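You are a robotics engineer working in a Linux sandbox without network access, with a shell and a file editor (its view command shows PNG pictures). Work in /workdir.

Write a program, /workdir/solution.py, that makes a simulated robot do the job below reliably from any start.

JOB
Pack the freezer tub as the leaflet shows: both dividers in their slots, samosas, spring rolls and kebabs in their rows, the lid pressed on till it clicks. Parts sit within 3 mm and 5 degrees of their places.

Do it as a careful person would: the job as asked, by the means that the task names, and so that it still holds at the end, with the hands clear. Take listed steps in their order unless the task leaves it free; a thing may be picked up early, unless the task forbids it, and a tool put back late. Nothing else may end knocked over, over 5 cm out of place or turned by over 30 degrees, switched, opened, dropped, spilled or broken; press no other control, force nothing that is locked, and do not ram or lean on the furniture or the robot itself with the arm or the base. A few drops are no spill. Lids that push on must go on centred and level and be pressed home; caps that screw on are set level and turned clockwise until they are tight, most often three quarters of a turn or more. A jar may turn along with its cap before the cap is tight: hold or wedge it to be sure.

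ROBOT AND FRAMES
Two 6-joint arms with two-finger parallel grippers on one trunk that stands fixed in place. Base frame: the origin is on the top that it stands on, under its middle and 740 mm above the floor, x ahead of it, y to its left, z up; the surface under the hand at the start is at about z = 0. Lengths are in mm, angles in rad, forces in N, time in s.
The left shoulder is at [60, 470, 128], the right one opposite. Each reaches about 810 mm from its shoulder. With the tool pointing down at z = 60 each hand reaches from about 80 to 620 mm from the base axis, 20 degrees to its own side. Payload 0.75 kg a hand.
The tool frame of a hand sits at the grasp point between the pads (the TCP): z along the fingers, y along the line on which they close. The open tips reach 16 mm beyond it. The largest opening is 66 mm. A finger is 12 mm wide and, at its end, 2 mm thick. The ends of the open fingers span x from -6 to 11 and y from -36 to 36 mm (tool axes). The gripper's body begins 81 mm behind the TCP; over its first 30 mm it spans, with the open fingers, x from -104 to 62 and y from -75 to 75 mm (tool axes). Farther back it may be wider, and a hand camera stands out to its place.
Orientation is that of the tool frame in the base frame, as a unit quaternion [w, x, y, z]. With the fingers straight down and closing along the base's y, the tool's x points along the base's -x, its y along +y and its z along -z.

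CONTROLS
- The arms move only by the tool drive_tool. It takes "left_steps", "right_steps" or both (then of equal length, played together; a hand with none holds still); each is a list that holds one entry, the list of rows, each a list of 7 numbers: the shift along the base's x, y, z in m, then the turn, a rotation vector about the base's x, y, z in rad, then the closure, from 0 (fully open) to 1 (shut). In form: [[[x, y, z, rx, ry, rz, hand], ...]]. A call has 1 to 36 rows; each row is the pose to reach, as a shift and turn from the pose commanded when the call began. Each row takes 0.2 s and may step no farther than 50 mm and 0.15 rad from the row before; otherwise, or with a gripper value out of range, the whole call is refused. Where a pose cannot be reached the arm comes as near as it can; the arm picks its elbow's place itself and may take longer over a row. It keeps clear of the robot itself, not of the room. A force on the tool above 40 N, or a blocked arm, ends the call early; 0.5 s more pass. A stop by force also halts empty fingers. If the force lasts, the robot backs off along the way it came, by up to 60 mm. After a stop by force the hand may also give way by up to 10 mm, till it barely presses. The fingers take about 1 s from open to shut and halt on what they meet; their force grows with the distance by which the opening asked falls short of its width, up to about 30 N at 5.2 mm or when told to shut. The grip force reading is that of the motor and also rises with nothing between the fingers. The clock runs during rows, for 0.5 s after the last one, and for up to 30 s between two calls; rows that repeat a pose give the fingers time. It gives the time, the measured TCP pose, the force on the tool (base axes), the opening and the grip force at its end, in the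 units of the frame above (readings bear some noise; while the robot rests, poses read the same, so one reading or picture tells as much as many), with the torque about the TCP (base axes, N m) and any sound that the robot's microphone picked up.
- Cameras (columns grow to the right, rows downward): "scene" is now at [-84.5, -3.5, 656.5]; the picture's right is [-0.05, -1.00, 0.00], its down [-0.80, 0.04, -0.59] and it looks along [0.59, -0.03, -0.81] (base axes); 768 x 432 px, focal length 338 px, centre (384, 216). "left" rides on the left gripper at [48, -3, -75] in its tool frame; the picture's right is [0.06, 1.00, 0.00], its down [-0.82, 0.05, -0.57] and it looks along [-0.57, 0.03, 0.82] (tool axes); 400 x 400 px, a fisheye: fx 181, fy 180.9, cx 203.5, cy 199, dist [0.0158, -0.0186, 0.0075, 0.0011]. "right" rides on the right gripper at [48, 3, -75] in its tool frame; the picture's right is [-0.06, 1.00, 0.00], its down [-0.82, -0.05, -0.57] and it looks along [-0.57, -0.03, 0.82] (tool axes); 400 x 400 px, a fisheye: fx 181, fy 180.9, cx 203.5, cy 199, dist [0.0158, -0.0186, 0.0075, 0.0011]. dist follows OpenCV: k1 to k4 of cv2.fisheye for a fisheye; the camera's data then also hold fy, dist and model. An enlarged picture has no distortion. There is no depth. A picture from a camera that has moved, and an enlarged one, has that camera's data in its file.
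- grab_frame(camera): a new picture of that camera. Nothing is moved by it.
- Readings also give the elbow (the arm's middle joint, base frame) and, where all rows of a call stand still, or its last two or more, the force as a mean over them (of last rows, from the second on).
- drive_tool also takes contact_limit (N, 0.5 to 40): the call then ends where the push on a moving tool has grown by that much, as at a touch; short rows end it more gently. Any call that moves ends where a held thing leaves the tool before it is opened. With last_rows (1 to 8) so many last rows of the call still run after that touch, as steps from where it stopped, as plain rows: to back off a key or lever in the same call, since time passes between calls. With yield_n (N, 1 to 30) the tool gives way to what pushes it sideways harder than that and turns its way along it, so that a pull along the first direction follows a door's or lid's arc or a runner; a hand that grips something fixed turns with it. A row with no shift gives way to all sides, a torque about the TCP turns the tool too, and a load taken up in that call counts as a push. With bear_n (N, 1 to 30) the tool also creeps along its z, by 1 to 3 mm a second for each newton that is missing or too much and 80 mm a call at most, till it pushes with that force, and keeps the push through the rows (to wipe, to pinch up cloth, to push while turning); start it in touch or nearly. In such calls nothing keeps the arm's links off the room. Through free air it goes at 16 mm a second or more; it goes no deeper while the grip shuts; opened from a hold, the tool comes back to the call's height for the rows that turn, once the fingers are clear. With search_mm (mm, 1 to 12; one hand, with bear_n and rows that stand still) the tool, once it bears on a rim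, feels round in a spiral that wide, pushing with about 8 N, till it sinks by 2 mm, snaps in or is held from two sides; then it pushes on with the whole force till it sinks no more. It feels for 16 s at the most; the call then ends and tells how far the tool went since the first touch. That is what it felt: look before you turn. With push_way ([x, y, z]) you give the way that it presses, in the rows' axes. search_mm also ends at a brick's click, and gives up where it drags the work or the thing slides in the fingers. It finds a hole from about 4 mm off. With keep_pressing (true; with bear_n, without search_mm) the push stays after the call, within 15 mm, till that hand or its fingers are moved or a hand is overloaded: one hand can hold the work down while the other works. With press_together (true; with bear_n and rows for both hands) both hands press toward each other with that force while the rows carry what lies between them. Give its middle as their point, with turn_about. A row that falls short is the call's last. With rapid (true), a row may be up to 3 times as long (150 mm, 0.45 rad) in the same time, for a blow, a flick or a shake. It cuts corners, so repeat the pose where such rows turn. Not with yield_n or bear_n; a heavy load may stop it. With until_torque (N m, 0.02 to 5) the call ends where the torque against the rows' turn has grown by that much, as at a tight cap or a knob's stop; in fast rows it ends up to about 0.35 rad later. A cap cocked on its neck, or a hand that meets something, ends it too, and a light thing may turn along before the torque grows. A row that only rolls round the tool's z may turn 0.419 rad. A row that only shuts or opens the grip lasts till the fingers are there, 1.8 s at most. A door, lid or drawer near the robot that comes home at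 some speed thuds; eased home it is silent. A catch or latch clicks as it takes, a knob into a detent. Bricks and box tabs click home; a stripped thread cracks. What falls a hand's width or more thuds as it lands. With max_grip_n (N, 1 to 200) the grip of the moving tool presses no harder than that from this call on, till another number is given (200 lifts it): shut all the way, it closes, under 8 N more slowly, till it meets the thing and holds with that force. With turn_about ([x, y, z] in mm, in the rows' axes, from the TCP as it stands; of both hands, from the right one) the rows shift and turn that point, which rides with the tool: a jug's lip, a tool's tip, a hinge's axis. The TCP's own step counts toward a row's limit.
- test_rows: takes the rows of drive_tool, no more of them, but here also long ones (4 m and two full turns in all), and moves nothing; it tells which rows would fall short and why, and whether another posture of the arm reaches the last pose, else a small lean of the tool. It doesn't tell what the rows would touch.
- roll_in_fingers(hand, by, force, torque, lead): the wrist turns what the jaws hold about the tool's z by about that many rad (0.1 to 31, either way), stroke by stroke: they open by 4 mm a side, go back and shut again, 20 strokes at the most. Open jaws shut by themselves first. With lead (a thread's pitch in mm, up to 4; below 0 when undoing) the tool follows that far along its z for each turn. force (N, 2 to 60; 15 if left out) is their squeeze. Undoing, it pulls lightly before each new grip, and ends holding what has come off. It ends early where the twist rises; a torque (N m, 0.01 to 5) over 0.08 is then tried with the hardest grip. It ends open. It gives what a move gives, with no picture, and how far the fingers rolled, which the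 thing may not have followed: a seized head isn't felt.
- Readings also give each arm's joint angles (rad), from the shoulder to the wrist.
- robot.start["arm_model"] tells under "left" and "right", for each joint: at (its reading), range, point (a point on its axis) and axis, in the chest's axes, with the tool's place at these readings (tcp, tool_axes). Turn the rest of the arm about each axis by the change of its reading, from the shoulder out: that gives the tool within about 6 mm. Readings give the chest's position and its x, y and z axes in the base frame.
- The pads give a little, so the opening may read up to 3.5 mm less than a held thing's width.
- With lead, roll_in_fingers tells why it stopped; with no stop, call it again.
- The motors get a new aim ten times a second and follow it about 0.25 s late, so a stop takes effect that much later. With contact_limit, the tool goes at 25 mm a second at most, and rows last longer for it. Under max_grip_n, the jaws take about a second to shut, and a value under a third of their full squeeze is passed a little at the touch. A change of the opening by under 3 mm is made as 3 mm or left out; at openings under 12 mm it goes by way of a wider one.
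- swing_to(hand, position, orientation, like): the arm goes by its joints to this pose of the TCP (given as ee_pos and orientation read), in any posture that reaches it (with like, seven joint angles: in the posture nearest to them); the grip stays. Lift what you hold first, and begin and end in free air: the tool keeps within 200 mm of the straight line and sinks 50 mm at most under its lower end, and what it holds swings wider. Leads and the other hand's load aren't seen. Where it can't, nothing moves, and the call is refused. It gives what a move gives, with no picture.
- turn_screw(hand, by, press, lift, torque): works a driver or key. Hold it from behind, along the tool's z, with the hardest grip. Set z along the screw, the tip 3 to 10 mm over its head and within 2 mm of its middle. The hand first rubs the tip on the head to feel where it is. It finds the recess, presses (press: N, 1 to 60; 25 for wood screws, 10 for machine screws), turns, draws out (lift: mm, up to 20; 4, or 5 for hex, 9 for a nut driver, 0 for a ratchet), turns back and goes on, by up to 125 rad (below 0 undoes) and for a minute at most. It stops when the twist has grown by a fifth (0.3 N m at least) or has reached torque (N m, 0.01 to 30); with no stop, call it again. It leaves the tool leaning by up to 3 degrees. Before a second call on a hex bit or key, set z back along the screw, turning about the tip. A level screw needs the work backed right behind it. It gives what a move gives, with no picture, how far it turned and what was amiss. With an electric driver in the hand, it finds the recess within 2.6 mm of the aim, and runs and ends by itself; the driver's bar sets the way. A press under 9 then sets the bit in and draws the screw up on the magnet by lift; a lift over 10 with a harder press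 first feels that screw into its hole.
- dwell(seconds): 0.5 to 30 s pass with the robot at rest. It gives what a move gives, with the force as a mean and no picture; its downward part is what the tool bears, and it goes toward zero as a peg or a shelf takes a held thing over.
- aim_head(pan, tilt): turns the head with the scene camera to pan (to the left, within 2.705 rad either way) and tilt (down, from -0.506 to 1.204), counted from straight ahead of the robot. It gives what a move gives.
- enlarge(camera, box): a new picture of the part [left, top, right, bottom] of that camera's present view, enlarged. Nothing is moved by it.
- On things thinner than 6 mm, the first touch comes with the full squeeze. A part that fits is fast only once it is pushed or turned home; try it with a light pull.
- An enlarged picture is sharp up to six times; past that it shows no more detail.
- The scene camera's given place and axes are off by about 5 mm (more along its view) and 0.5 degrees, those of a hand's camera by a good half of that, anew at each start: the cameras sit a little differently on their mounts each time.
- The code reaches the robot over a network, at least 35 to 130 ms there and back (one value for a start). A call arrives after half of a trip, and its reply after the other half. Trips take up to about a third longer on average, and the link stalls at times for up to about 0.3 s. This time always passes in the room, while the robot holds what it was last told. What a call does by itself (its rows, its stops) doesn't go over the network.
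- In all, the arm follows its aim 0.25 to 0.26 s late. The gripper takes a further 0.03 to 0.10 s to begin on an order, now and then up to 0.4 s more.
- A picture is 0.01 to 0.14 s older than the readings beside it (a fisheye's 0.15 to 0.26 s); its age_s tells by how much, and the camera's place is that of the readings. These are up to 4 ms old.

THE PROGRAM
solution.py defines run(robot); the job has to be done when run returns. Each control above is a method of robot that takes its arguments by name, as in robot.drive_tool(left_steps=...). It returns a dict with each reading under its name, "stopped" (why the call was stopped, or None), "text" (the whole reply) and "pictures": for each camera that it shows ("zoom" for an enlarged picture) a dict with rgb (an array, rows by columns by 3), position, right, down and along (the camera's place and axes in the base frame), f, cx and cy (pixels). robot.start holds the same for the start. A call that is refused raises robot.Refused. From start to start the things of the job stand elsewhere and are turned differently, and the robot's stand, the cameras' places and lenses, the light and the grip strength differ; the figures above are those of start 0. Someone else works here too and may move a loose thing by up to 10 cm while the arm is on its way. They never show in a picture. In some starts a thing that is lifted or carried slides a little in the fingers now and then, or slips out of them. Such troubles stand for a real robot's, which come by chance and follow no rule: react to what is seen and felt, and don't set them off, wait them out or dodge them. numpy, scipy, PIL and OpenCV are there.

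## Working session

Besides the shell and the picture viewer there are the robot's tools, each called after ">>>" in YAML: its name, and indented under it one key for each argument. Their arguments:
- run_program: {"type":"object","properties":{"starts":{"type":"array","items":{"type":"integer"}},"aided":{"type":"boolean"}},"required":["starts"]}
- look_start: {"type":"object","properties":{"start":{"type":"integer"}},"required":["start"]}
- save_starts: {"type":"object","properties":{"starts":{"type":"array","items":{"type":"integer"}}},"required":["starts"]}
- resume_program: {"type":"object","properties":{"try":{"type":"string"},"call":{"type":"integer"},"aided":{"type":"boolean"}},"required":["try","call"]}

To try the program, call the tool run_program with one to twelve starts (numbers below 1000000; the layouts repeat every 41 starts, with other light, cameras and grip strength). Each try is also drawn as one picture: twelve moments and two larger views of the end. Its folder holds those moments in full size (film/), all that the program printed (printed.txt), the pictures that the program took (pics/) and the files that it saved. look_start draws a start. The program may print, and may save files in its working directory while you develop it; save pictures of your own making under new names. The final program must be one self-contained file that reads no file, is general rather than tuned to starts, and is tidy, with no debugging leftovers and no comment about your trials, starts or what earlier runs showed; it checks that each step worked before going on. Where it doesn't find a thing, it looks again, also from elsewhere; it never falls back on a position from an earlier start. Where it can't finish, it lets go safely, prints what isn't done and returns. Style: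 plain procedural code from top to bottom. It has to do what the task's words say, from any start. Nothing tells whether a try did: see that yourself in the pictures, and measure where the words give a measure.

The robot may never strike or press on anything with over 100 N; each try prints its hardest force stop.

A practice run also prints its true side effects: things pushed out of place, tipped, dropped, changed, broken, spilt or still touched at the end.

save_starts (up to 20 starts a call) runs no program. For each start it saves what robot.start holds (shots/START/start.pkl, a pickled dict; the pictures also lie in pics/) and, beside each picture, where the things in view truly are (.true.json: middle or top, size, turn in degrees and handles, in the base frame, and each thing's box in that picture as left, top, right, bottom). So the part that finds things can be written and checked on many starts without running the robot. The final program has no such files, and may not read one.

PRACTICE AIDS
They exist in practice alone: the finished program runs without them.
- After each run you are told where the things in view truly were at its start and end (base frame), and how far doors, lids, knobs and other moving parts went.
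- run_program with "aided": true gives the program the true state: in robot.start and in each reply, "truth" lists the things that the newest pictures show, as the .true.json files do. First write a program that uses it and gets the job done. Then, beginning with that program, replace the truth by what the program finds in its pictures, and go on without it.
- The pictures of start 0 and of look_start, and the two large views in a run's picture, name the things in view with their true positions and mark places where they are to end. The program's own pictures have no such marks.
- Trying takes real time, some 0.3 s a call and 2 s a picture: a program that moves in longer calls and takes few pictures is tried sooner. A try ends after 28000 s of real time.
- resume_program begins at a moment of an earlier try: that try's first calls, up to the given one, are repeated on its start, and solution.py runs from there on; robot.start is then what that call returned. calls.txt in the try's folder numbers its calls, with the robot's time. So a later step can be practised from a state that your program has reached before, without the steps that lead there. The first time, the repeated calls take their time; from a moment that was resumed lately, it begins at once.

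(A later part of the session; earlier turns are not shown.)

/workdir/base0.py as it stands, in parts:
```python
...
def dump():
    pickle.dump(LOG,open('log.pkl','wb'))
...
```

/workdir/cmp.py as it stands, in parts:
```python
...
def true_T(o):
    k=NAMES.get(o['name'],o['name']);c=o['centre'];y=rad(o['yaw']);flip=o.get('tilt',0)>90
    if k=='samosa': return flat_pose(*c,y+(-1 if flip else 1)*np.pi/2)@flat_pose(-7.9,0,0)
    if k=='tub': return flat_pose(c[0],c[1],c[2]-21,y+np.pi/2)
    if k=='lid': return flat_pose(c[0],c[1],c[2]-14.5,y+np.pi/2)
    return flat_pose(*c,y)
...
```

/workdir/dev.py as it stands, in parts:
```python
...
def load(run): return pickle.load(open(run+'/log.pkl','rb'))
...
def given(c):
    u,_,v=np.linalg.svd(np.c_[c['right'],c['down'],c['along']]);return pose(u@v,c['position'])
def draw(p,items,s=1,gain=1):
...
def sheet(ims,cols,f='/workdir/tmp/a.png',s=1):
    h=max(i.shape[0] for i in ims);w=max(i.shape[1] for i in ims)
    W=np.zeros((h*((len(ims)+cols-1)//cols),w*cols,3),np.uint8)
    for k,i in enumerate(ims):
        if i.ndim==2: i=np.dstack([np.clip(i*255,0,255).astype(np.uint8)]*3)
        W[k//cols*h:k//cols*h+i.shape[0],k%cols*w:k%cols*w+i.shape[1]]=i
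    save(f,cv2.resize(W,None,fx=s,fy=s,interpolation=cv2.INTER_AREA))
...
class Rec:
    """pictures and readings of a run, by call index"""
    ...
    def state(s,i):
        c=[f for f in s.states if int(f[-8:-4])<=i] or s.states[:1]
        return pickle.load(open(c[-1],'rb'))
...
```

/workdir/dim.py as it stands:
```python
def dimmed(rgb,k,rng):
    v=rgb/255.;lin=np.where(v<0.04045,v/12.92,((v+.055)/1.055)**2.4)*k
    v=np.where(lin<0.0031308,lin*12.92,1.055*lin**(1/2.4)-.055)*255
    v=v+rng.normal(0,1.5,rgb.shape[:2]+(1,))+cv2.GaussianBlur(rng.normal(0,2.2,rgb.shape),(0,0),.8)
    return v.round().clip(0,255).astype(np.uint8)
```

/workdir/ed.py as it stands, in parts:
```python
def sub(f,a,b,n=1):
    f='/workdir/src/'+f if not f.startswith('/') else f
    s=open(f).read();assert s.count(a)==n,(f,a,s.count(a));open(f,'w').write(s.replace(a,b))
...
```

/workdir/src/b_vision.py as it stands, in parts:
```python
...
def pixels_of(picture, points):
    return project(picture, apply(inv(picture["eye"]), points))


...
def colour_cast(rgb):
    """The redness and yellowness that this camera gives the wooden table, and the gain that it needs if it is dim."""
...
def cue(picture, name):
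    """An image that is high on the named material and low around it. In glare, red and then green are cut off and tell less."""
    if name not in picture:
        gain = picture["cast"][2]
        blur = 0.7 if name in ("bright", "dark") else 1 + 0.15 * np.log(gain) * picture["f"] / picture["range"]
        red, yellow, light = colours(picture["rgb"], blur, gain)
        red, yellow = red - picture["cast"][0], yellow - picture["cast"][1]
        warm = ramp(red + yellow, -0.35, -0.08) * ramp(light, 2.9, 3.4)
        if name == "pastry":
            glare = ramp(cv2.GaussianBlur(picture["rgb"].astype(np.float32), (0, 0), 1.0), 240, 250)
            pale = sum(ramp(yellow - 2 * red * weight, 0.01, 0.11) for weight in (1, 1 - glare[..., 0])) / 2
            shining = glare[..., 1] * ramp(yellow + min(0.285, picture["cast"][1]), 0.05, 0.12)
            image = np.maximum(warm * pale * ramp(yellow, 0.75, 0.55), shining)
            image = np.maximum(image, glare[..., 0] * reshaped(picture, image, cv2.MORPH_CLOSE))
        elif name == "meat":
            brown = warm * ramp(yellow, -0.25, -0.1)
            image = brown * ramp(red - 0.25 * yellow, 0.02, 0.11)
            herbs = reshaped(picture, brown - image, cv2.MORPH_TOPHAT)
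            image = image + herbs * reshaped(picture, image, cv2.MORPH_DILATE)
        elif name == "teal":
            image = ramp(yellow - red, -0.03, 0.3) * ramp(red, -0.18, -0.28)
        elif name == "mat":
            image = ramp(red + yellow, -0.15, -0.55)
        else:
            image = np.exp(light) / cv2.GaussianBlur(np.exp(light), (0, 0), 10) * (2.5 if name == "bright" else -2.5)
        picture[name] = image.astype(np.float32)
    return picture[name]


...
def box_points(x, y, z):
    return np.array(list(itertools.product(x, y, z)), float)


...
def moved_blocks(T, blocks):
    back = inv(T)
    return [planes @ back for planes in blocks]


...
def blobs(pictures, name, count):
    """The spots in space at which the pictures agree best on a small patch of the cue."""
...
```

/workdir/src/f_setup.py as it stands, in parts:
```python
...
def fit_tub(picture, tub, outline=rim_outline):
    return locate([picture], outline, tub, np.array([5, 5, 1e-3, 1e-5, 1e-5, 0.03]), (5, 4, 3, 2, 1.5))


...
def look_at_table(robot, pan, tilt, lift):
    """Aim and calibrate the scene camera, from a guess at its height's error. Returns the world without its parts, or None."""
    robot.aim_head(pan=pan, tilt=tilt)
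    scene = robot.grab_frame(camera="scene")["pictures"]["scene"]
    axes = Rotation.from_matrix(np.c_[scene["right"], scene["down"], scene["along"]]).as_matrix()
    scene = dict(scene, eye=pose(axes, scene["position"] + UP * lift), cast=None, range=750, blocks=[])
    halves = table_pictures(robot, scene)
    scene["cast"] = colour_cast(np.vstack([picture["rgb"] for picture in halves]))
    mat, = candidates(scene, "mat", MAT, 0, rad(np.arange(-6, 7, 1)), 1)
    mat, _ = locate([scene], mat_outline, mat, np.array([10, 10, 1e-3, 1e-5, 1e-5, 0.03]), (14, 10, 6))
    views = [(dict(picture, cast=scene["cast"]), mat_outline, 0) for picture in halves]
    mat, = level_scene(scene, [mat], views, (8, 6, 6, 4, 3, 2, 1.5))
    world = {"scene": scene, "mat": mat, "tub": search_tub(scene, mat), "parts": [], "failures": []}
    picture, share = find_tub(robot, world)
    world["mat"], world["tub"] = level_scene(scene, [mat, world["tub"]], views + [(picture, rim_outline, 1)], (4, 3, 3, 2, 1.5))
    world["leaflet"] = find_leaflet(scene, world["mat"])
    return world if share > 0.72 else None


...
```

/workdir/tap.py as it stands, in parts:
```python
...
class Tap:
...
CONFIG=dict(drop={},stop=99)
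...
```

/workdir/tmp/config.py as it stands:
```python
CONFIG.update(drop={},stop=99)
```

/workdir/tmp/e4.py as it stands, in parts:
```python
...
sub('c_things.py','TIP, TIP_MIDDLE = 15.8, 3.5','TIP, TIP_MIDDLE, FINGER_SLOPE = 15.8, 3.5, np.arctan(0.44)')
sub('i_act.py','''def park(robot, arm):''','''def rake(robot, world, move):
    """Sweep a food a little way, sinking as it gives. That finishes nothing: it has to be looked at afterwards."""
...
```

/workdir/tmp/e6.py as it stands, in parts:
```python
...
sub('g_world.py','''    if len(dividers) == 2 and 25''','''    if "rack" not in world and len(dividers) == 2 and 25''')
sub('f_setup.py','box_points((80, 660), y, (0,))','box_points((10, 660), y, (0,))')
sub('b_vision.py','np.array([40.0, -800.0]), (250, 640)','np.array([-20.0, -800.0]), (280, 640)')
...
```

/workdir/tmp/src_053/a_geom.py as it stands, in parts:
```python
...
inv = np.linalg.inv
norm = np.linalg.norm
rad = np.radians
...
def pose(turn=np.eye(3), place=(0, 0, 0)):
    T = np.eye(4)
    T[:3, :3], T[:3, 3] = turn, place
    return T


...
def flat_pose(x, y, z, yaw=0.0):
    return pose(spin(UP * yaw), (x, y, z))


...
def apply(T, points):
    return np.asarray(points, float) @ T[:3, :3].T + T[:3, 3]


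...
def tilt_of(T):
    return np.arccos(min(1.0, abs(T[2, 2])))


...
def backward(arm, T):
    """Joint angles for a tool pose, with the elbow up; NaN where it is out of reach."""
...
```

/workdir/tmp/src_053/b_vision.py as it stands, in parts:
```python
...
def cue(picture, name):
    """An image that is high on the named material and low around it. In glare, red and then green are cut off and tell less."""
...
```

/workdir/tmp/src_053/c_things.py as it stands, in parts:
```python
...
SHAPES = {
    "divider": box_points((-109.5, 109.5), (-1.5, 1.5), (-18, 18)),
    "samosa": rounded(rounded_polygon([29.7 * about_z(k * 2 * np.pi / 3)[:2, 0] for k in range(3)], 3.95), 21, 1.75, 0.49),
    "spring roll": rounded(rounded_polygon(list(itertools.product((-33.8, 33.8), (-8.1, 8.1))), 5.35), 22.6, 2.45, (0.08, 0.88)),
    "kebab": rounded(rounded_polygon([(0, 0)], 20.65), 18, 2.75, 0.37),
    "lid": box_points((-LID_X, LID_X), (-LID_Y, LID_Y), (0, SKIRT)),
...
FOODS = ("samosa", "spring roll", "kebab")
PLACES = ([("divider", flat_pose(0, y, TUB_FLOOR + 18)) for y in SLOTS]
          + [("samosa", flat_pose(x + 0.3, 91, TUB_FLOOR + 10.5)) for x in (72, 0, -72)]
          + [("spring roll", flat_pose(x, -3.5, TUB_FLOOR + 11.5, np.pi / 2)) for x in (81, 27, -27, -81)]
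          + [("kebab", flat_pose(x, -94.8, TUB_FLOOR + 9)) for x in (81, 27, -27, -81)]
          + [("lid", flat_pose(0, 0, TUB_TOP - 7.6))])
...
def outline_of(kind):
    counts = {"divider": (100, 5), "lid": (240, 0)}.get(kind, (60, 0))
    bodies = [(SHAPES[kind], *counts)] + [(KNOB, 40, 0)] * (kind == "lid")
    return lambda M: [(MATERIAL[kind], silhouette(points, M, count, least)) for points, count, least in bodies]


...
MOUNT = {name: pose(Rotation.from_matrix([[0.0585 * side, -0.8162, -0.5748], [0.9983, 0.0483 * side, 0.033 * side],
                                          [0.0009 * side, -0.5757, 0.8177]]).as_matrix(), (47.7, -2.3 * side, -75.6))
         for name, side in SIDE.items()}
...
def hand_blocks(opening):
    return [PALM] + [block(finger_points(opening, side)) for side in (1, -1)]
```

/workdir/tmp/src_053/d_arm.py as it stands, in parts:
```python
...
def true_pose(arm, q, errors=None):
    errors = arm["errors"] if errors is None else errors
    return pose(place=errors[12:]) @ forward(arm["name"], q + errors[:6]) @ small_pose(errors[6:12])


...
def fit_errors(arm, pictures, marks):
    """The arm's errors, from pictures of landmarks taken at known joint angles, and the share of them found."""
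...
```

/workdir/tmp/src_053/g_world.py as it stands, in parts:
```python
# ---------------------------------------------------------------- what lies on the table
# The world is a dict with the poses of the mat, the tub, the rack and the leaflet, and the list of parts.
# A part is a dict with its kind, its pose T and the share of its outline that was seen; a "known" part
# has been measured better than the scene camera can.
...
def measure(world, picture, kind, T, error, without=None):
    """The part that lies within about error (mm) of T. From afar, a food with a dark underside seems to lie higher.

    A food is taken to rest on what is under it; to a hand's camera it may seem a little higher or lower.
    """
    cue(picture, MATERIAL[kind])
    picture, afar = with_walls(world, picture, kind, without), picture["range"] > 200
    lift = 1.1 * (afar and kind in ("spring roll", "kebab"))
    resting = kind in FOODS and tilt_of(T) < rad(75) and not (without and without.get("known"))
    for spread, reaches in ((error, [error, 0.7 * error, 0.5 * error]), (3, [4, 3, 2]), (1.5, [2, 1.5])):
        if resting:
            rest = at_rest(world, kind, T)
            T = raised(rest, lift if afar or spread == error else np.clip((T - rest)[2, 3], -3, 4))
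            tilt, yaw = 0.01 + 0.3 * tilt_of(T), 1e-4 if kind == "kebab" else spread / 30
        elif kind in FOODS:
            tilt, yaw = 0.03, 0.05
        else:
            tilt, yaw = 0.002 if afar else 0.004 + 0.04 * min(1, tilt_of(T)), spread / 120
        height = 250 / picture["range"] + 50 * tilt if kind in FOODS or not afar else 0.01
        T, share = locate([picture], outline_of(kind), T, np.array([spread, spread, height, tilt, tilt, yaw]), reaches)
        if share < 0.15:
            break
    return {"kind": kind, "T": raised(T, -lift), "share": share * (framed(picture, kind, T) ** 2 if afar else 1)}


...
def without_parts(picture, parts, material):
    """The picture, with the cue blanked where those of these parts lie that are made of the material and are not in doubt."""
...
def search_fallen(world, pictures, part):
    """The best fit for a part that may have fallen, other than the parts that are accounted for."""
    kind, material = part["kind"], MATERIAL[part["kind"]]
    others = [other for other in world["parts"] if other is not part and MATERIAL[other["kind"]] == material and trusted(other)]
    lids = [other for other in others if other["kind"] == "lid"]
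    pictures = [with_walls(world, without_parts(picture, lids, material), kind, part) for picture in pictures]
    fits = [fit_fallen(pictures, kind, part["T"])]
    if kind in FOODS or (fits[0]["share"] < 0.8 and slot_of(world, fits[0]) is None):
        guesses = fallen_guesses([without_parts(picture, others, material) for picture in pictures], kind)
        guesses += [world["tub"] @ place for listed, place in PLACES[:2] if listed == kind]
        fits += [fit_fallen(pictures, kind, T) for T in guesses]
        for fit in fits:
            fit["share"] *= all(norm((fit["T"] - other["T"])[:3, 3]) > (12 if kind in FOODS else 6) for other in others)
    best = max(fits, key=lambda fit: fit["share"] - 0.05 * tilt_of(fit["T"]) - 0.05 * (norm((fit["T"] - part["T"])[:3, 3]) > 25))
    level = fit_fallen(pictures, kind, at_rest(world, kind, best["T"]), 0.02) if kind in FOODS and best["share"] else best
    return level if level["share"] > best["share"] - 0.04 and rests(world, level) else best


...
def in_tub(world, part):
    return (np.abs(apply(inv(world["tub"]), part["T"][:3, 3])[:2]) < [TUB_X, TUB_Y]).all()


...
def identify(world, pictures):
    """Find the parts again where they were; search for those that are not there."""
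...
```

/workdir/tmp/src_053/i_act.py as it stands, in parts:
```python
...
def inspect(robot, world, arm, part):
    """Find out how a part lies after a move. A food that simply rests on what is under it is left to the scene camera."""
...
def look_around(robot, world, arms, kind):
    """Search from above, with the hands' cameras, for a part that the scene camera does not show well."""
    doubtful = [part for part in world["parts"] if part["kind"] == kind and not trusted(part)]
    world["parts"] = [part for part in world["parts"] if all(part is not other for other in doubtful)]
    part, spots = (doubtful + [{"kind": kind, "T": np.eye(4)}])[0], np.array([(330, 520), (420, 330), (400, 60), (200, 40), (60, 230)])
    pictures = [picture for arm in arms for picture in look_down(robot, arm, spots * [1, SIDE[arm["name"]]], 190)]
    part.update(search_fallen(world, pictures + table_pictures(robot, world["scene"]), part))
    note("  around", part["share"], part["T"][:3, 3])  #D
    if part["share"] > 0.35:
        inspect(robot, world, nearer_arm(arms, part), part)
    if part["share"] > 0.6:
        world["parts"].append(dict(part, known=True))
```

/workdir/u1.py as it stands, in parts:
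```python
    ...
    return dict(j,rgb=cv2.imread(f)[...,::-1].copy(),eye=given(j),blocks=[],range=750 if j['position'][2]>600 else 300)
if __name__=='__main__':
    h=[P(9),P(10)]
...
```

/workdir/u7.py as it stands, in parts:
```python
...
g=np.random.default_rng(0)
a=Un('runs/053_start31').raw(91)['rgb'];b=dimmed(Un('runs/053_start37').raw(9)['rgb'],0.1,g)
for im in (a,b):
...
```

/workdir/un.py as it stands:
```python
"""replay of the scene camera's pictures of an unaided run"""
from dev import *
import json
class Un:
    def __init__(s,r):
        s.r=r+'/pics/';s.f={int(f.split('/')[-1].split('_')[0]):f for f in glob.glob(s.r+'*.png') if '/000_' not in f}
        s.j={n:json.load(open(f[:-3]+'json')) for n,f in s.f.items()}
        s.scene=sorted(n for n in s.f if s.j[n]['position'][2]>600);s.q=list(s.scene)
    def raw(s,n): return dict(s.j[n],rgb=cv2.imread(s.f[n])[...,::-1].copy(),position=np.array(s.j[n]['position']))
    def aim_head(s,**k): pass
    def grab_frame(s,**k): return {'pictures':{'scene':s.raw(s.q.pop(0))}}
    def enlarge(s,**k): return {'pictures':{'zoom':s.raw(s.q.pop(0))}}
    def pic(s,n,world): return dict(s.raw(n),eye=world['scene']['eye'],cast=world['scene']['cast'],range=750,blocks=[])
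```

```bash
cd /workdir && cat > u9.py <<'EOF'
from un import *
import dev,re
src=open('src/b_vision.py').read()
u=Un('runs/053_start31');world=look_at_table(u,0,1,0)
sur=[n for n in u.scene if u.j[n]['f']>1100 and n+1 in u.scene and n+2 in u.scene and u.j[n+1]['f']<1100 and u.j[n+2]['f']<1100 and n>1000][::2]
for c in (0.1,0.15,0.25,0.4):
    exec(src.replace('0.15 * np.log(gain)','%f * np.log(gain)'%c),dev.__dict__)
    import collections;res=collections.defaultdict(list)
    for n in sur:
        pics=[u.pic(k,world) for k in (n,n+1,n+2)];world['tub'],sh=dev.fit_tub(pics[0],world['tub'])
        if n==sur[0]: world['parts']=[{'kind':'divider','T':world['tub']@pl,'share':1,'known':True} for k,pl in PLACES[:2]]
        dev.identify(world,pics)
        for p in world['parts']:
            if p['kind'] in FOODS: res[p['kind'][:3],int(p['T'][0,3]/30+.3),int(p['T'][1,3]/40+.5)].append((p['share'],*p['T'][:2,3]))
    print(c,len(sur),' '.join('%s %.2f/%.2f'%(k[0],np.mean(v,0)[0],np.min(v,0)[0]) for k,v in sorted(res.items()) if len(v)>3),'jitter %.2f'%np.mean([norm(np.std(v,0)[1:]) for v in res.values() if len(v)>3]))
    print('     in tub',[ (np.mean(v,0)[1:]-world['tub'][:2,3]).round(1) for k,v in sorted(res.items()) if len(v)>3 and k[0]!='keb' and np.mean(v,0)[2]<0 and np.mean(v,0)[1]>200])
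EOF
python u9.py
```

```text
0.1 9 keb 0.94/0.92 keb 0.99/0.98 keb 1.00/0.98 keb 0.98/0.92 sam 0.92/0.88 sam 0.92/0.90 sam 0.80/0.72 spr 0.90/0.85 spr 0.89/0.85 spr 0.95/0.93 spr 0.99/0.98 spr 0.79/0.72 jitter 0.40
     in tub [array([-71.,  92.]), array([ 0.5, 89.9]), array([73.6, 91.2]), array([80.5, -4.1])]
0.15 9 keb 0.94/0.90 keb 1.00/0.98 keb 1.00/0.98 keb 0.98/0.92 sam 0.92/0.88 sam 0.92/0.90 sam 0.79/0.73 spr 0.91/0.83 spr 0.91/0.85 spr 0.95/0.93 spr 0.98/0.97 spr 0.79/0.73 jitter 0.38
     in tub [array([-71.,  92.]), array([ 0.5, 89.9]), array([73.6, 91.2]), array([80.5, -4.1])]
0.25 9 keb 0.94/0.92 keb 0.99/0.98 keb 1.00/0.98 keb 0.99/0.97 sam 0.90/0.85 sam 0.91/0.87 sam 0.79/0.73 spr 0.92/0.88 spr 0.94/0.90 spr 0.94/0.92 spr 0.99/0.98 spr 0.80/0.73 jitter 0.40
     in tub [array([-71.,  92.]), array([ 0.5, 89.9]), array([73.7, 91.3]), array([80.4, -4.1])]
0.4 9 keb 0.95/0.92 keb 0.99/0.97 keb 1.00/0.98 keb 0.99/0.97 sam 0.88/0.82 sam 0.89/0.85 sam 0.78/0.73 spr 0.96/0.93 spr 0.96/0.92 spr 0.95/0.93 spr 1.00/1.00 spr 0.86/0.77 jitter 0.42
     in tub [array([-71.,  92.]), array([ 0.4, 89.9]), array([73.6, 91.4]), array([80.4, -4. ])]
```

```bash
cd /workdir && sed -i 's/0.15 \* np.log(gain)/0.25 * np.log(gain)/' src/b_vision.py && python u7.py | tail -6; cat cmp.py; cat runs/052_start502/printed.txt; tail -12 runs/052_start502/notes.txt; python - <<'EOF'
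import pickle
L=pickle.load(open('/workdir/runs/052_start502/log.pkl','rb'))
print([o for o in L[0][2]['truth']][:4])
EOF
```

```text
divider 7 mean [0.97 0.97 0.45] min [0.86 0.92 0.24] max [1.   1.   0.74]
tub 80 mean [0.85 0.78 0.28] min [0.   0.   0.02] max [1.   1.   3.37]
samosa 16 mean [0.99 0.92 0.73] min [0.95 0.78 0.22] max [1.   1.   1.99]
spring roll 17 mean [0.92 0.9  0.31] min [0. 0. 0.] max [1.   1.   2.05]
kebab 23 mean [0.98 0.95 0.78] min [0.88 0.87 0.01] max [1.   1.   3.51]
lid 3 mean [1.   1.   0.12] min [1.   1.   0.03] max [1.   1.   0.18]


# ---- development only
NAMES={'teal divider':'divider','clear lid':'lid','freezer tub':'tub'}
def true_T(o):
    k=NAMES.get(o['name'],o['name']);c=o['centre'];y=rad(o['yaw']);flip=o.get('tilt',0)>90
    if k=='samosa': return flat_pose(*c,y+(-1 if flip else 1)*np.pi/2)@flat_pose(-7.9,0,0)
    if k=='tub': return flat_pose(c[0],c[1],c[2]-21,y+np.pi/2)
    if k=='lid': return flat_pose(c[0],c[1],c[2]-14.5,y+np.pi/2)
    return flat_pose(*c,y)
def versus(part,truth,tub):
    tt=[true_T(o) for o in truth if o['name']=='freezer tub'];bias=(tub-tt[0])[:3,3]*[1,1,0] if tt else 0
    os_=[o for o in truth if NAMES.get(o['name'],o['name'])==part['kind']]
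    if not os_: return None
    o=min(os_,key=lambda o:norm(true_T(o)[:3,3]+bias-part['T'][:3,3]));T=true_T(o)
    dy=0 if part['kind']=='kebab' else np.degrees(wrap(yaw_of(part['T'])-yaw_of(T),2*np.pi/SYMMETRY[part['kind']]))
    return np.r_[part['T'][:3,3]-T[:3,3]-bias,dy,np.degrees(tilt_of(part['T'])),o.get('tilt',0)]
LAST={}
def true_errors():
    truth=[o for l in TAP.log[-3:] for o in l[2].get('truth',[])]
    tt=[true_T(o) for o in truth if o['name']=='freezer tub'];out={}
    for n,(kind,place) in enumerate(PLACES):
        es=[(place_error(kind,place,inv(tt[0])@true_T(o)),o.get('tilt',0)) for o in truth if tt and NAMES.get(o['name'],o['name'])==kind]
        if es: out[n]=min(es,key=lambda e:norm(e[0][:3]))
    return out
def place_error(kind,place,D): return np.r_[(D-place)[:3,3],0 if kind=='kebab' else np.degrees(wrap(yaw_of(D)-yaw_of(place),2*np.pi/SYMMETRY[kind]))]
def report(world,tries):
    te=true_errors()
    for n,(kind,place) in enumerate(PLACES):
        ps=[p for p in world['parts'] if p['kind']==kind]
        if not ps or not tries[n] or offset(kind,inv(world['tub'])@min(ps,key=lambda p:offset(kind,inv(world['tub'])@p['T'],place))['T'],place)>25: continue
        p=min(ps,key=lambda p:offset(kind,inv(world['tub'])@p['T'],place));e=place_error(kind,place,inv(world['tub'])@p['T'])
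        key=(tries[n],tuple((e/2.5).round()))
        if n in LAST and LAST[n][0]==tries[n] and norm(LAST[n][1]-e)<1.2: continue
        LAST[n]=(tries[n],e)
        note('    =',n,'true',*te.get(n,()),'scene',e,p['share'])
    for kind in SHAPES:
        if lacking(world['parts'],kind): note('    LACKING',kind)
def note_move(n,move):
    if not move: return note('MOVE',n,PLACES[n][0],'none')
    note('MOVE',n,PLACES[n][0],move['arm']['name'],'from',move['start'][:3,3],'cost',move['cost'],'drop',move.get('drop'),'lean',np.degrees([tilt_of(move['grasp']['tool']),tilt_of(move['start']@move['grasp']['tool'])]),'w',round(move['grasp'].get('width',0)),*[k for k in('aside',) if move.get(k)],*(['RAKE',move['sweep']] if 'sweep' in move else []),*(['push',move['way'],move.get('aim')] if 'way' in move else []))
def summary(world,tries):
    te=true_errors();print('tries',''.join('%x'%t for t in tries),'worst',max([(round(float(norm(e[0][:2])),1),n) for n,e in te.items()],default=0),max([(round(float(abs(e[0][3])),1),n) for n,e in te.items()],default=0),'tilts',{n:e[1] for n,e in te.items() if e[1]>1})
def rel(name):
    """true pose of the highest such thing in the tub's frame"""
    t=[o for o in TAP.truth or [] if o['name']==name];u=[o for o in TAP.truth or [] if o['name']=='freezer tub']
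    if not(t and u): return None
    o=max(t,key=lambda o:(o['centre'][0]>300,o['centre'][2],-o['centre'][1]))
    return np.r_[(inv(true_T(u[0]))@true_T(o))[:3,3],wrap(o['yaw']-u[0]['yaw'],90),o['tilt']],np.array(u[0]['centre'][:2]+[u[0]['yaw']])
tries 21225221234121 worst (2.3, 6) (1.0, 5) tilts {}
The tub is packed and closed.
calls 1013 pics 284 cpu 88
 982   seen 1.0 [-0.2 -0.2  0.8  0.4  0.9 -0.3]
 986   again 1.0 [ 0.4 -0.2 -0.5 -0.2 -0.   0. ]
 990   approach [-0.3  1.1 -0.7 -0.4 -0.2  0.3]
 991   gripped 15.3 of 16.0 32.8
 994   held 0.96 [-1.  -0.4  1.1  0.1 -0.  -0. ] 15.3
 994   tub 0.61 [-0.8 -0.4  0.   0.1  0.   0. ]
 998   hover [-0.2  0.3 -1.   0.4 -0.1 -0.1] (array([ 0. , -0. , 46.5,  0. ,  0. ]), array([ 378., -103.,  -89.]))
1001   down 7 [-0.8 -0.4 -1.  -0.4  0.5 -0.2] [-3.7 -4.4  9.1] (array([ 1. , -0. , 35.5,  0. ,  0. ]), array([ 378., -102.,  -89.]))
1002   down 11 [-0.8 -0.7 -1.  -0.8  0.8 -0.1] [-4.8 -5.6  8.1] (array([ 1. , -0. , 35.5,  0. ,  0. ]), array([ 378., -102.,  -89.]))
1003   down 15 [-0.9 -0.9 -0.6 -1.   0.9 -0.2] [-5.9 -5.5 14.4] (array([ 1. , -0. , 35.5,  0. ,  0. ]), array([ 378., -102.,  -89.]))
1004    SOUND snap
1004   down 19 [-0.8 -0.3  0.5 -1.1  1.  -0.1] [-7.2 -7.9 17.9] (array([ 0. ,  0. , 34.5,  0. ,  0. ]), array([ 379., -102.,  -89.]))
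[{'name': 'freezer tub', 'centre': [402.0, -108.0, 33.0], 'size': [270.0, 226.0, 42.0], 'yaw': -90.0, 'tilt': 0, 'foot_top_z': [12.0, 54.0]}, {'name': 'teal divider', 'centre': [245.0, -108.0, 38.0], 'size': [219.0, 3.0, 36.0], 'yaw': -90.0, 'tilt': 0, 'foot_top_z': [20.0, 56.0]}, {'name': 'teal divider', 'centre': [205.0, -108.0, 38.0], 'size': [219.0, 3.0, 36.0], 'yaw': -90.0, 'tilt': 0, 'foot_top_z': [20.0, 56.0]}, {'name': 'samosa', 'centre': [223.0, 153.0, 23.0], 'size': [60.0, 53.0, 21.0], 'yaw': -154.0, 'tilt': 0, 'foot_top_z': [12.0, 33.0]}]
```

```bash
cd /workdir && sed -i 's/0.25 \* np.log(gain)/0.15 * np.log(gain)/' src/b_vision.py && cat > u10.py <<'EOF'
import re,glob,numpy as np
np.set_printoptions(precision=2,suppress=True,linewidth=170)
fin=[];allm=[];first=[]
for r in sorted(glob.glob('runs/04[3-9]_*')+glob.glob('runs/05[0-2]_*')):
    try: L=open(r+'/notes.txt').read().split('\n')
    except: continue
    last={}
    for l in L:
        m=re.match(r'\s*\d+\s+= (\d+) true \[(.*?)\] (\S+) scene \[(.*?)\]',l)
        if m:
            n=int(m[1]);t=np.array(m[2].split(),float);s=np.array(m[4].split(),float)
            if 2<=n<=12 and np.hypot(*s[:2])<6 and float(m[3])<5:
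                if n not in last and n!=2: first.append(np.hypot(*s[:2]))
                last[n]=(n,*t[:2],*s[:2]);allm.append(last[n])
    fin+=last.values()
A=np.array(allm);F=np.array(fin);print(len(A),len(F))
g=np.random.default_rng(0)
for name,lo,hi in (('samosa',2,4),('roll',5,8),('kebab',9,12)):
    a=A[(A[:,0]>=lo)&(A[:,0]<=hi)];d=a[:,1:3]-a[:,3:5];f=F[(F[:,0]>=lo)&(F[:,0]<=hi)]
    sd=np.sqrt(np.maximum(d.var(0)-1/6,0.01));m=np.hypot(f[:,3],f[:,4])
    sim=np.hypot(*(f[:,None,3:5]+d.mean(0)+g.normal(size=(len(f),4000,2))*sd).T)
    print(name,len(a),'true-scene mean',d.mean(0),'sd',d.std(0),'without rounding',sd,'| final measured',np.percentile(m,[50,90,98,100]),'P(>3) %.4f'%(sim>3).mean())
    for n in range(lo,hi+1): b=A[A[:,0]==n];print('    ',n,(b[:,1:3]-b[:,3:5]).mean(0),end='')
    print()
first=np.array(first);print('first try over',[(t,round((first>t).mean(),2)) for t in (1.4,1.5,1.6,1.8,2.0)])
EOF
python u10.py
```

```text
517 408
samosa 144 true-scene mean [ 0.21 -0.03] sd [0.58 0.44] without rounding [0.41 0.18] | final measured [0.86 1.66 1.88 1.91] P(>3) 0.0003
     2 [ 0.08 -0.09]     3 [ 0.42 -0.  ]     4 [0.16 0.04]
roll 180 true-scene mean [-0.22  0.22] sd [0.5  0.46] without rounding [0.29 0.22] | final measured [1.14 1.66 1.81 2.02] P(>3) 0.0000
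     5 [-0.46  0.22]     6 [-0.08  0.2 ]     7 [0.06 0.18]     8 [-0.41  0.26]
kebab 193 true-scene mean [0.21 0.17] sd [0.82 0.54] without rounding [0.71 0.35] | final measured [1.   1.52 1.74 1.77] P(>3) 0.0039
     9 [-0.41  0.14]     10 [0.05 0.21]     11 [0.18 0.26]     12 [1.22 0.06]
first try over [(1.4, np.float64(0.37)), (1.5, np.float64(0.31)), (1.6, np.float64(0.27)), (1.8, np.float64(0.19)), (2.0, np.float64(0.13))]
```

```bash
cd /workdir && cat > u11.py <<'EOF'
from dev import *
import dev,os
dev.note=dev.show=lambda *a:0;dev.DEG=1
data=[]
for r in sorted(glob.glob('runs/04[3-9]_*')+glob.glob('runs/05[0-2]_*')):
    if not os.path.exists(r+'/log.pkl') or not os.path.exists(r+'/notes.txt'): continue
    try: R=Rec(r)
    except Exception as e: continue
    lid=[i for i,t in R.notes if t.startswith('MOVE 13')]
    if not lid or 'truth' not in R.L[0][2]: continue
    i=lid[0]-2
    if i not in R.files or R.L[i][1].get('camera')!='scene': continue
    p=R.pic(i);world=R.state(lid[0])[1];truth=R.L[i][2]['truth']
    p['cast']=np.r_[p['cast'][:2],1];tt=[true_T(o) for o in truth if o['name']=='freezer tub'][0]
    tr=[]
    for k,pl in PLACES[2:13]:
        tr.append(min((inv(tt)@true_T(o) for o in truth if o['name']==k),key=lambda D:norm((D-pl)[:2,3])))
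    data.append((r,p,{k:v for k,v in world.items() if k not in('failures','scene')}|{'parts':[{k:v for k,v in q.items() if k!='last'} for q in world['parts']]},tr))
print(len(data));pickle.dump(data,open('tmp/final_pics.pkl','wb'))
EOF
python u11.py && cat > u12.py <<'EOF'
from dev import *
import dev
data=pickle.load(open('tmp/final_pics.pkl','rb'))
src=open('src/g_world.py').read();old='lift = 1.1 * (afar and kind in ("spring roll", "kebab"))';assert old in src
def trial(label,new,ns=(9,10,11,12)):
    exec(src.replace(old,new),dev.__dict__);D=[]
    for r,p,world,tr in data:
        for q in world['parts']: q['known']=False
        w=dict(world,parts=[q for q in world['parts'] if q['kind'] not in FOODS])
        row=[]
        for n in ns:
            m=dev.measure(w,p,PLACES[n][0],world['tub']@PLACES[n][1],4)
            row.append(np.r_[(tr[n-2]-inv(world['tub'])@m['T'])[:2,3],m['share']])
        D.append(row)
    D=np.array(D);print(label,'x bias',D[...,0].mean(0),'sd',D[...,0].std(0),'y bias',D[...,1].mean(0),'sd',D[...,1].std(0),'share',D[...,2].mean(0));return D
if __name__=='__main__':
    for l in (-0.5,0,1.1,1.6): D=trial(l,'lift = %f'%l)
    r,p,world,tr=data[0];ims=[]
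    for r,p,world,tr in data[::len(data)//6][:6]:
        im=draw(p,[(outline_of('kebab'),world['tub']@tr[n-2]) for n in (9,10,11,12)],2);c=(pixels_of(p,apply(world['tub'],[[100,-60,30],[-110,-135,10]]))*2).astype(int)
        ims+=[im[c[0,1]-20:c[1,1]+10,c[0,0]:c[1,0]+20],cv2.resize(cue(p,'meat'),None,fx=2,fy=2)[c[0,1]-20:c[1,1]+10,c[0,0]:c[1,0]+20]]
    sheet(ims[:8],8,s=0.8)
EOF
python u12.py
```

```text
38
-0.5 x bias [-1.35 -0.95 -0.54 -0.41] sd [0.58 0.6  0.57 0.53] y bias [0.55 0.52 0.48 0.55] sd [0.49 0.49 0.48 0.51] share [0.99 0.99 0.99 0.99]
0 x bias [-0.91 -0.56 -0.19 -0.06] sd [0.58 0.59 0.57 0.52] y bias [0.43 0.4  0.36 0.43] sd [0.48 0.47 0.47 0.49] share [0.99 0.99 0.99 0.99]
1.1 x bias [0.05 0.3  0.59 0.7 ] sd [0.58 0.6  0.57 0.52] y bias [0.16 0.13 0.09 0.15] sd [0.46 0.43 0.46 0.48] share [0.99 0.99 0.99 0.99]
1.6 x bias [0.48 0.69 0.94 1.05] sd [0.58 0.6  0.57 0.52] y bias [ 0.03  0.02 -0.03  0.03] sd [0.46 0.42 0.46 0.47] share [0.99 0.99 0.99 0.99]
```

View /workdir/tmp/a.png

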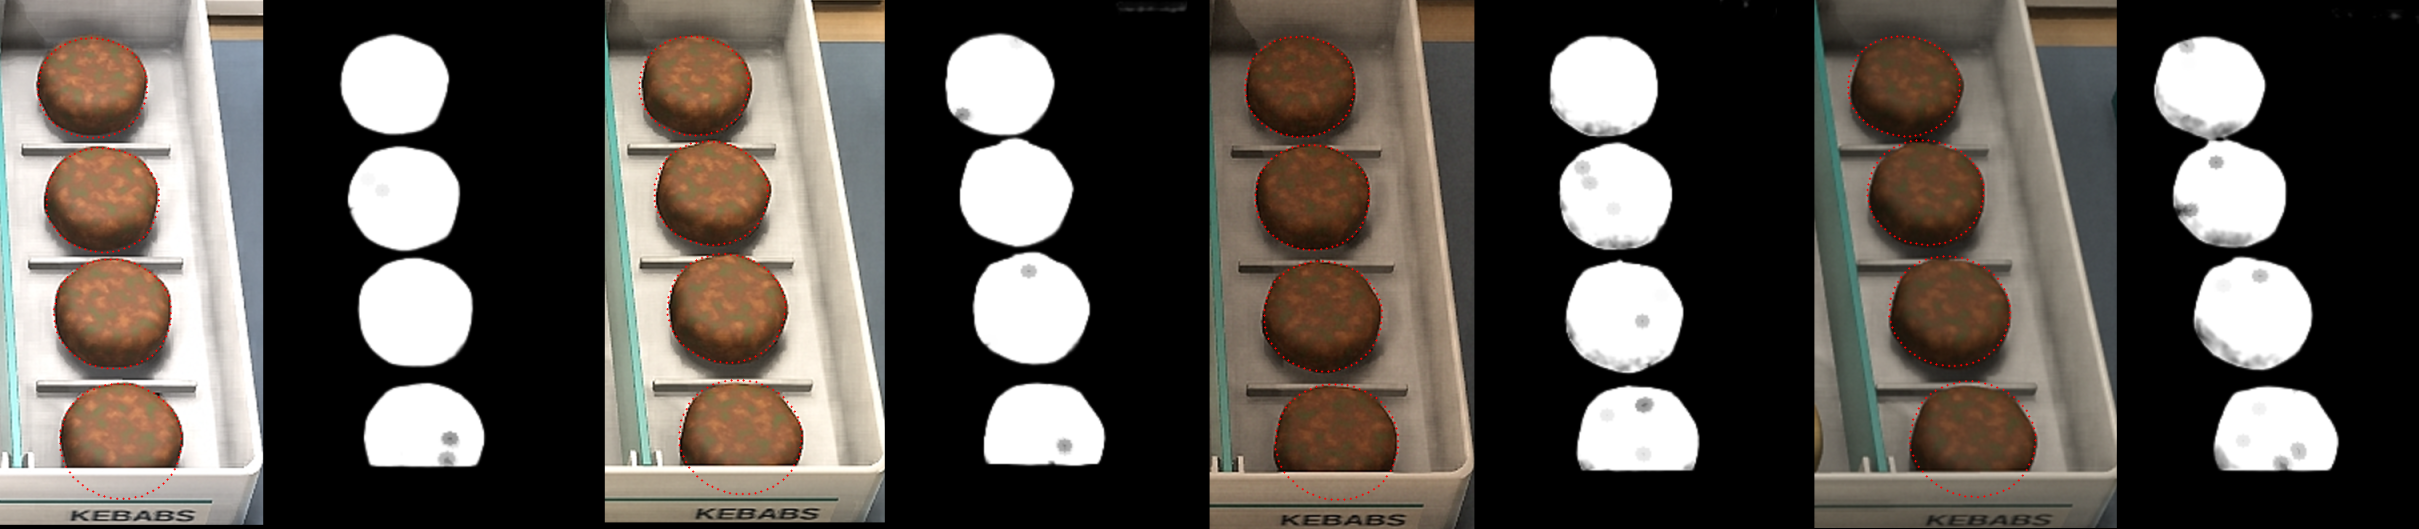

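```bash
cd /workdir && python - <<'EOF'
from u12 import *
for l in (0.6,0.7): trial(l,'lift = %f'%l)
for l in (1.1,1.3,1.5): trial(l,'lift = %f'%l,(5,6,7,8))
for l in (0,): trial(l,'lift = %f'%l,(2,3,4))
EOF
```

```text
0.6 x bias [-0.39 -0.09  0.23  0.35] sd [0.58 0.6  0.57 0.53] y bias [0.28 0.26 0.22 0.28] sd [0.47 0.45 0.47 0.48] share [0.99 0.99 0.99 0.99]
0.7 x bias [-0.3  -0.01  0.31  0.42] sd [0.58 0.6  0.57 0.52] y bias [0.25 0.23 0.19 0.25] sd [0.47 0.44 0.46 0.48] share [0.99 0.99 0.99 0.99]
1.1 x bias [-0.29 -0.06  0.13 -0.37] sd [0.38 0.43 0.45 0.55] y bias [0.11 0.18 0.16 0.3 ] sd [0.49 0.43 0.46 0.5 ] share [0.96 0.94 0.92 0.96]
1.3 x bias [-0.11  0.1   0.28 -0.24] sd [0.38 0.43 0.45 0.55] y bias [0.08 0.16 0.14 0.28] sd [0.49 0.43 0.45 0.5 ] share [0.95 0.94 0.92 0.96]
1.5 x bias [ 0.06  0.26  0.43 -0.1 ] sd [0.38 0.43 0.45 0.55] y bias [0.06 0.14 0.12 0.26] sd [0.48 0.43 0.45 0.49] share [0.96 0.94 0.92 0.96]
0 x bias [-0.06  0.5   0.32] sd [0.64 0.61 0.64] y bias [-0.03  0.02  0.  ] sd [0.53 0.44 0.49] share [0.94 0.96 0.96]
```

```bash
cd /workdir && python - <<'EOF'
from ed import *
sub('g_world.py','''    lift = 1.1 * (afar and kind in ("spring roll", "kebab"))
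''','''    lift = afar * {"spring roll": 1.3, "kebab": 0.6}.get(kind, 0)
''')
EOF
grep -H "  around" runs/0[345]*/notes.txt | cut -c1-120 | tail -30; cat > u13.py <<'EOF'
"""start 31: calibrate the arms from the recorded pictures, then redo the search from above"""
from un import *
import dev
dev.note=dev.show=lambda *a:0;dev.DEG=1
u=Un('runs/053_start31');world=look_at_table(u,0,1,0)
print(u.j[18]);print([n for n in sorted(u.f) if n<92])
EOF
python u13.py
```

```text
runs/030_start45/notes.txt: 482   around 0.69 [392.1  23.3  27. ]
runs/030_start45/notes.txt: 536   around 0.97 [355.1  29.6  31.2]
runs/030_start48/notes.txt: 651   around 0.96 [309.7 -70.2  26.4]
runs/032_start93/notes.txt: 375   around 1.0 [536.7 206.8  18.7]
runs/035_start137/notes.txt: 562   around 0.58 [ 252.9 -105.1   37.4]
runs/035_start140/notes.txt: 496   around 0.49 [ 463.4 -561.    14.6]
runs/035_start140/notes.txt: 548   around 0.52 [ 307.8 -558.5    9.2]
runs/035_start140/notes.txt: 598   around 0.52 [ 307.9 -558.3    9.2]
runs/035_start140/notes.txt: 648   around 0.48 [ 463.  -560.3   15.4]
runs/035_start140/notes.txt: 700   around 0.52 [ 308.  -558.3    9.1]
runs/035_start140/notes.txt: 750   around 0.54 [ 307.9 -558.3    9.1]
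runs/035_start140/notes.txt: 800   around 0.52 [ 307.8 -557.9    9.6]
runs/035_start140/notes.txt: 850   around 0.85 [209.2 388.8  31. ]
runs/043_start346/notes.txt: 394   around 0.97 [545.2 267.3  16.4]
runs/044_start370/notes.txt: 469   around 0.87 [119.4  -0.5  14.9]
runs/049_start68/notes.txt: 513   around 0.95 [ 481.7 -198.3   26.9]
runs/049_start68/notes.txt: 720   around 0.84 [ 431.2 -198.5   24.2]
runs/052_start502/notes.txt: 410   around 0.98 [532.5 308.5  16.7]Traceback (most recent call last):
  File "/workdir/u13.py", line 6, in <module>
    print(u.j[18]);print([n for n in sorted(u.f) if n<92])
          ~~~^^^^
KeyError: 18
```

```bash
cd /workdir && cat > u13.py <<'EOF'
"""start 31: calibrate the arms from the recorded pictures, then redo the search from above"""
from un import *
import dev
dev.note=dev.show=lambda *a:0;dev.DEG=1
u=Un('runs/053_start31');world=look_at_table(u,0,1,0)
arms={}
def hp(n,name):
    a=arms[name];p=u.raw(n);q=backward(name,given(p)@inv(MOUNT[name]));tool=true_pose(a,q)
    return dict(p,eye=tool@a['mount'],cast=a['cast'],range=110,q=q,opening=66,blocks=moved_blocks(tool,hand_blocks(66)))
for name,c in (('left',3),('right',6)):
    a=arms[name]=dict(name=name,errors=np.zeros(15),mount=MOUNT[name],cast=colour_cast(u.raw(c)['rgb']))
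    ns=[n for n in sorted(u.f) if 11<n<90 and u.f[n].endswith(name+'.png')]
    a['errors'],sh=fit_errors(a,[hp(n,name) for n in ns],[(tub_outline,world['tub']),(mat_outline,world['mat'])]);print(name,len(ns),sh)
world['parts']=[];identify(world,[u.pic(n,world) for n in (90,91,92)])
world['tub'],_=fit_tub(u.pic(1087,world),world['tub'])
world['parts']=[{'kind':'divider','T':world['tub']@pl,'share':1,'known':True} for k,pl in PLACES[:2]]
identify(world,[u.pic(n,world) for n in (1087,1088,1089)])
pics=[dict(hp(n,u.f[n].split('_')[-1][:-4]),range=300) for n in sorted(u.f) if 1092<n<1119]+[u.pic(n,world) for n in u.scene if 1118<n<1127]
pickle.dump((world,pics),open('tmp/around31.pkl','wb'));print(len(pics))
EOF
python u13.py && cat > u14.py <<'EOF'
from dev import *
import dev
world,pics=pickle.load(open('tmp/around31.pkl','rb'))
for blind in (0,1):
  for lost in [p for p in world['parts'] if p['kind'] in FOODS and not in_tub(world,p)]:
    ps=[]
    for p in pics:
        p=dict(p)
        if blind and p['range']>500:
            m=np.zeros(p['rgb'].shape[:2],np.uint8);cv2.fillConvexPoly(m,cv2.convexHull(pixels_of(p,apply(lost['T'],SHAPES[lost['kind']]*1.3)).astype(np.int32)),1)
            p['rgb']=cv2.inpaint(p['rgb'],m,3,cv2.INPAINT_TELEA)
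        ps.append(p)
    t=time.time();w=dict(world,parts=[p for p in world['parts'] if p is not lost]);f=search_fallen(w,ps,{'kind':lost['kind'],'T':np.eye(4)})
    print(blind,lost['kind'],lost['T'][:3,3].round(),'->','%.2f'%f['share'],f['T'][:3,3].round(),'%.0fs'%(time.time()-t))
sheet([cue(p,'pastry') if k else p['rgb'] for k in (0,1) for p in pics[:10]],10,s=0.45)
EOF
python u14.py
```

```text
left 9 0.8591549295774648
right 9 0.8278641335636154
12
0 kebab [471.  87.  21.] -> 0.97 [472.  87.  20.] 8s
0 kebab [390.  87.  21.] -> 0.99 [391.  87.  20.] 7s
0 kebab [274. 145.  21.] -> 0.94 [275. 146.  20.] 6s
0 spring roll [517. 277.  23.] -> 0.99 [514. 276.  28.] 7s
0 spring roll [138. 108.  11.] -> 0.96 [138. 108.  13.] 9s
0 kebab [160. -66.   9.] -> 0.97 [161. -66.   9.] 6s
0 spring roll [584. 193.  11.] -> 0.94 [572. 190.  23.] 8s
1 kebab [471.  87.  21.] -> 0.51 [472.  86.  19.] 7s
1 kebab [390.  87.  21.] -> 0.69 [390.  87.  20.] 8s
1 kebab [274. 145.  21.] -> 0.60 [275. 146.  20.] 7s
1 spring roll [517. 277.  23.] -> 0.53 [507. 277.  37.] 8s
1 spring roll [138. 108.  11.] -> 0.53 [139. 108.  13.] 10s
1 kebab [160. -66.   9.] -> 0.50 [161. -66.   7.] 6s
1 spring roll [584. 193.  11.] -> 0.52 [ 308. -625.   62.] 7s
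```

View /workdir/tmp/a.png

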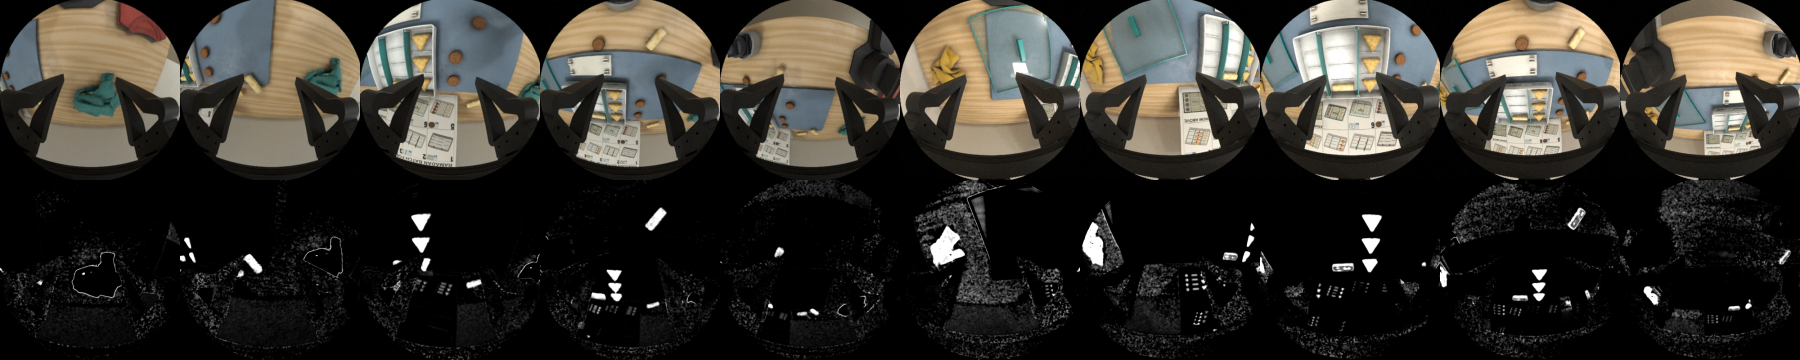

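```bash
cd /workdir && python - <<'EOF'
from ed import *
sub('g_world.py','''    best = max(fits, key=lambda fit: fit["share"] - 0.05 * tilt_of(fit["T"]) - 0.05 * (norm((fit["T"] - part["T"])[:3, 3]) > 25))
''','''    best = max(fits, key=lambda fit: fit["share"] - 0.05 * tilt_of(fit["T"]) - 0.05 * (norm((fit["T"] - part["T"])[:3, 3]) > 25)
               - 0.1 * sum(listed == kind and norm((fit["T"] - T)[:3, 3]) < 120 for listed, T in world["decoys"]))
''')
sub('f_setup.py','''"parts": [], "failures": []}''','''"parts": [], "failures": [], "decoys": []}''')
sub('i_act.py','''        world["parts"].append(dict(part, known=True))
''','''        world["parts"].append(dict(part, known=True))
    else:
        world["decoys"].append((kind, part["T"]))
''')
sub('g_world.py','''# The world is a dict with the poses of the mat, the tub, the rack and the leaflet, and the list of parts.
''','''# The world is a dict with the poses of the mat, the tub, the rack and the leaflet, the list of parts,
# the moves that have failed, and the "decoys": spots that looked like a part but were none from close by.
''')
EOF
cat > u15.py <<'EOF'
from dev import *
world,pics=pickle.load(open('tmp/around31.pkl','rb'));world['decoys']=[]
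lost=[p for p in world['parts'] if p['T'][0,3]>560][0];ps=[]
for p in pics:
    p=dict(p)
    if p['range']>500:
        m=np.zeros(p['rgb'].shape[:2],np.uint8);cv2.fillConvexPoly(m,cv2.convexHull(pixels_of(p,apply(lost['T'],SHAPES[lost['kind']]*1.3)).astype(np.int32)),1)
        p['rgb']=cv2.inpaint(p['rgb'],m,3,cv2.INPAINT_TELEA)
    ps.append(p)
w=dict(world,parts=[p for p in world['parts'] if p is not lost])
print(np.round(blobs([without_parts(p,w['parts'],'pastry') for p in ps],'pastry',8)))
for k in range(4):
    f=search_fallen(w,ps,{'kind':lost['kind'],'T':np.eye(4)});print('%.2f'%f['share'],f['T'][:3,3].round());w['decoys'].append((lost['kind'],f['T']))
EOF
python u15.py
```

```text
[[ 316. -624.   60.]
 [ 364. -620.   60.]
 [ 576.  212.    8.]
 [ 352. -656.   40.]
 [ 600.  172.    8.]
 [ 316. -660.   40.]
 [ 564.  168.   32.]
 [ 388. -656.   40.]]
0.52 [ 308. -625.   62.]
0.52 [ 308. -625.   62.]
0.52 [ 308. -625.   62.]
0.19 [579. 215.  10.]
```

```bash
cd /workdir && python - <<'EOF'
from ed import *
sub('g_world.py','''               - 0.1 * sum(listed''','''               - 0.15 * sum(listed''')
sub('i_act.py','''    if part["share"] > 0.35:
        inspect(''','''    if part["share"] > 0.15:
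        inspect(''')
EOF
cat dim.py > tmp/config.py && cat >> tmp/config.py <<'EOF'
_get=Tap.__getattr__
def _spoilt(s,name):
    f=_get(s,name)
    xs=[o['centre'][0] for o in s.start['truth'] if o['name']=='samosa']
    mode='right' if 156 in xs else 'left' if 219 in xs else 'blind' if 139 in xs else None
    def call(**kw):
        r=f(**kw);cam=kw.get('camera')
        if mode=='blind': CONFIG['stop']=8
        for k,p in list(r.get('pictures',{}).items()) if cam else []:
            if cam==mode: r['pictures'][k]=dict(p,rgb=dimmed(p['rgb'],0.12,np.random.default_rng(len(s.log))))
            if cam=='scene' and mode=='blind':
                q=dict(p,eye=pose(np.c_[p['right'],p['down'],p['along']],p['position']));m=np.zeros(p['rgb'].shape[:2],np.uint8)
                cv2.fillConvexPoly(m,cv2.convexHull(pixels_of(q,apply(flat_pose(280,296,24,rad(-112)),box_points((-52,52),(-26,26),(-12,14)))).astype(np.int32)),1)
                r['pictures'][k]=dict(p,rgb=cv2.inpaint(np.ascontiguousarray(p['rgb']),m,3,cv2.INPAINT_TELEA))
        return r
    return call
Tap.__getattr__=_spoilt
EOF
./build.sh cmp.py tap.py tmp/config.py
```

```text
(no output)
```

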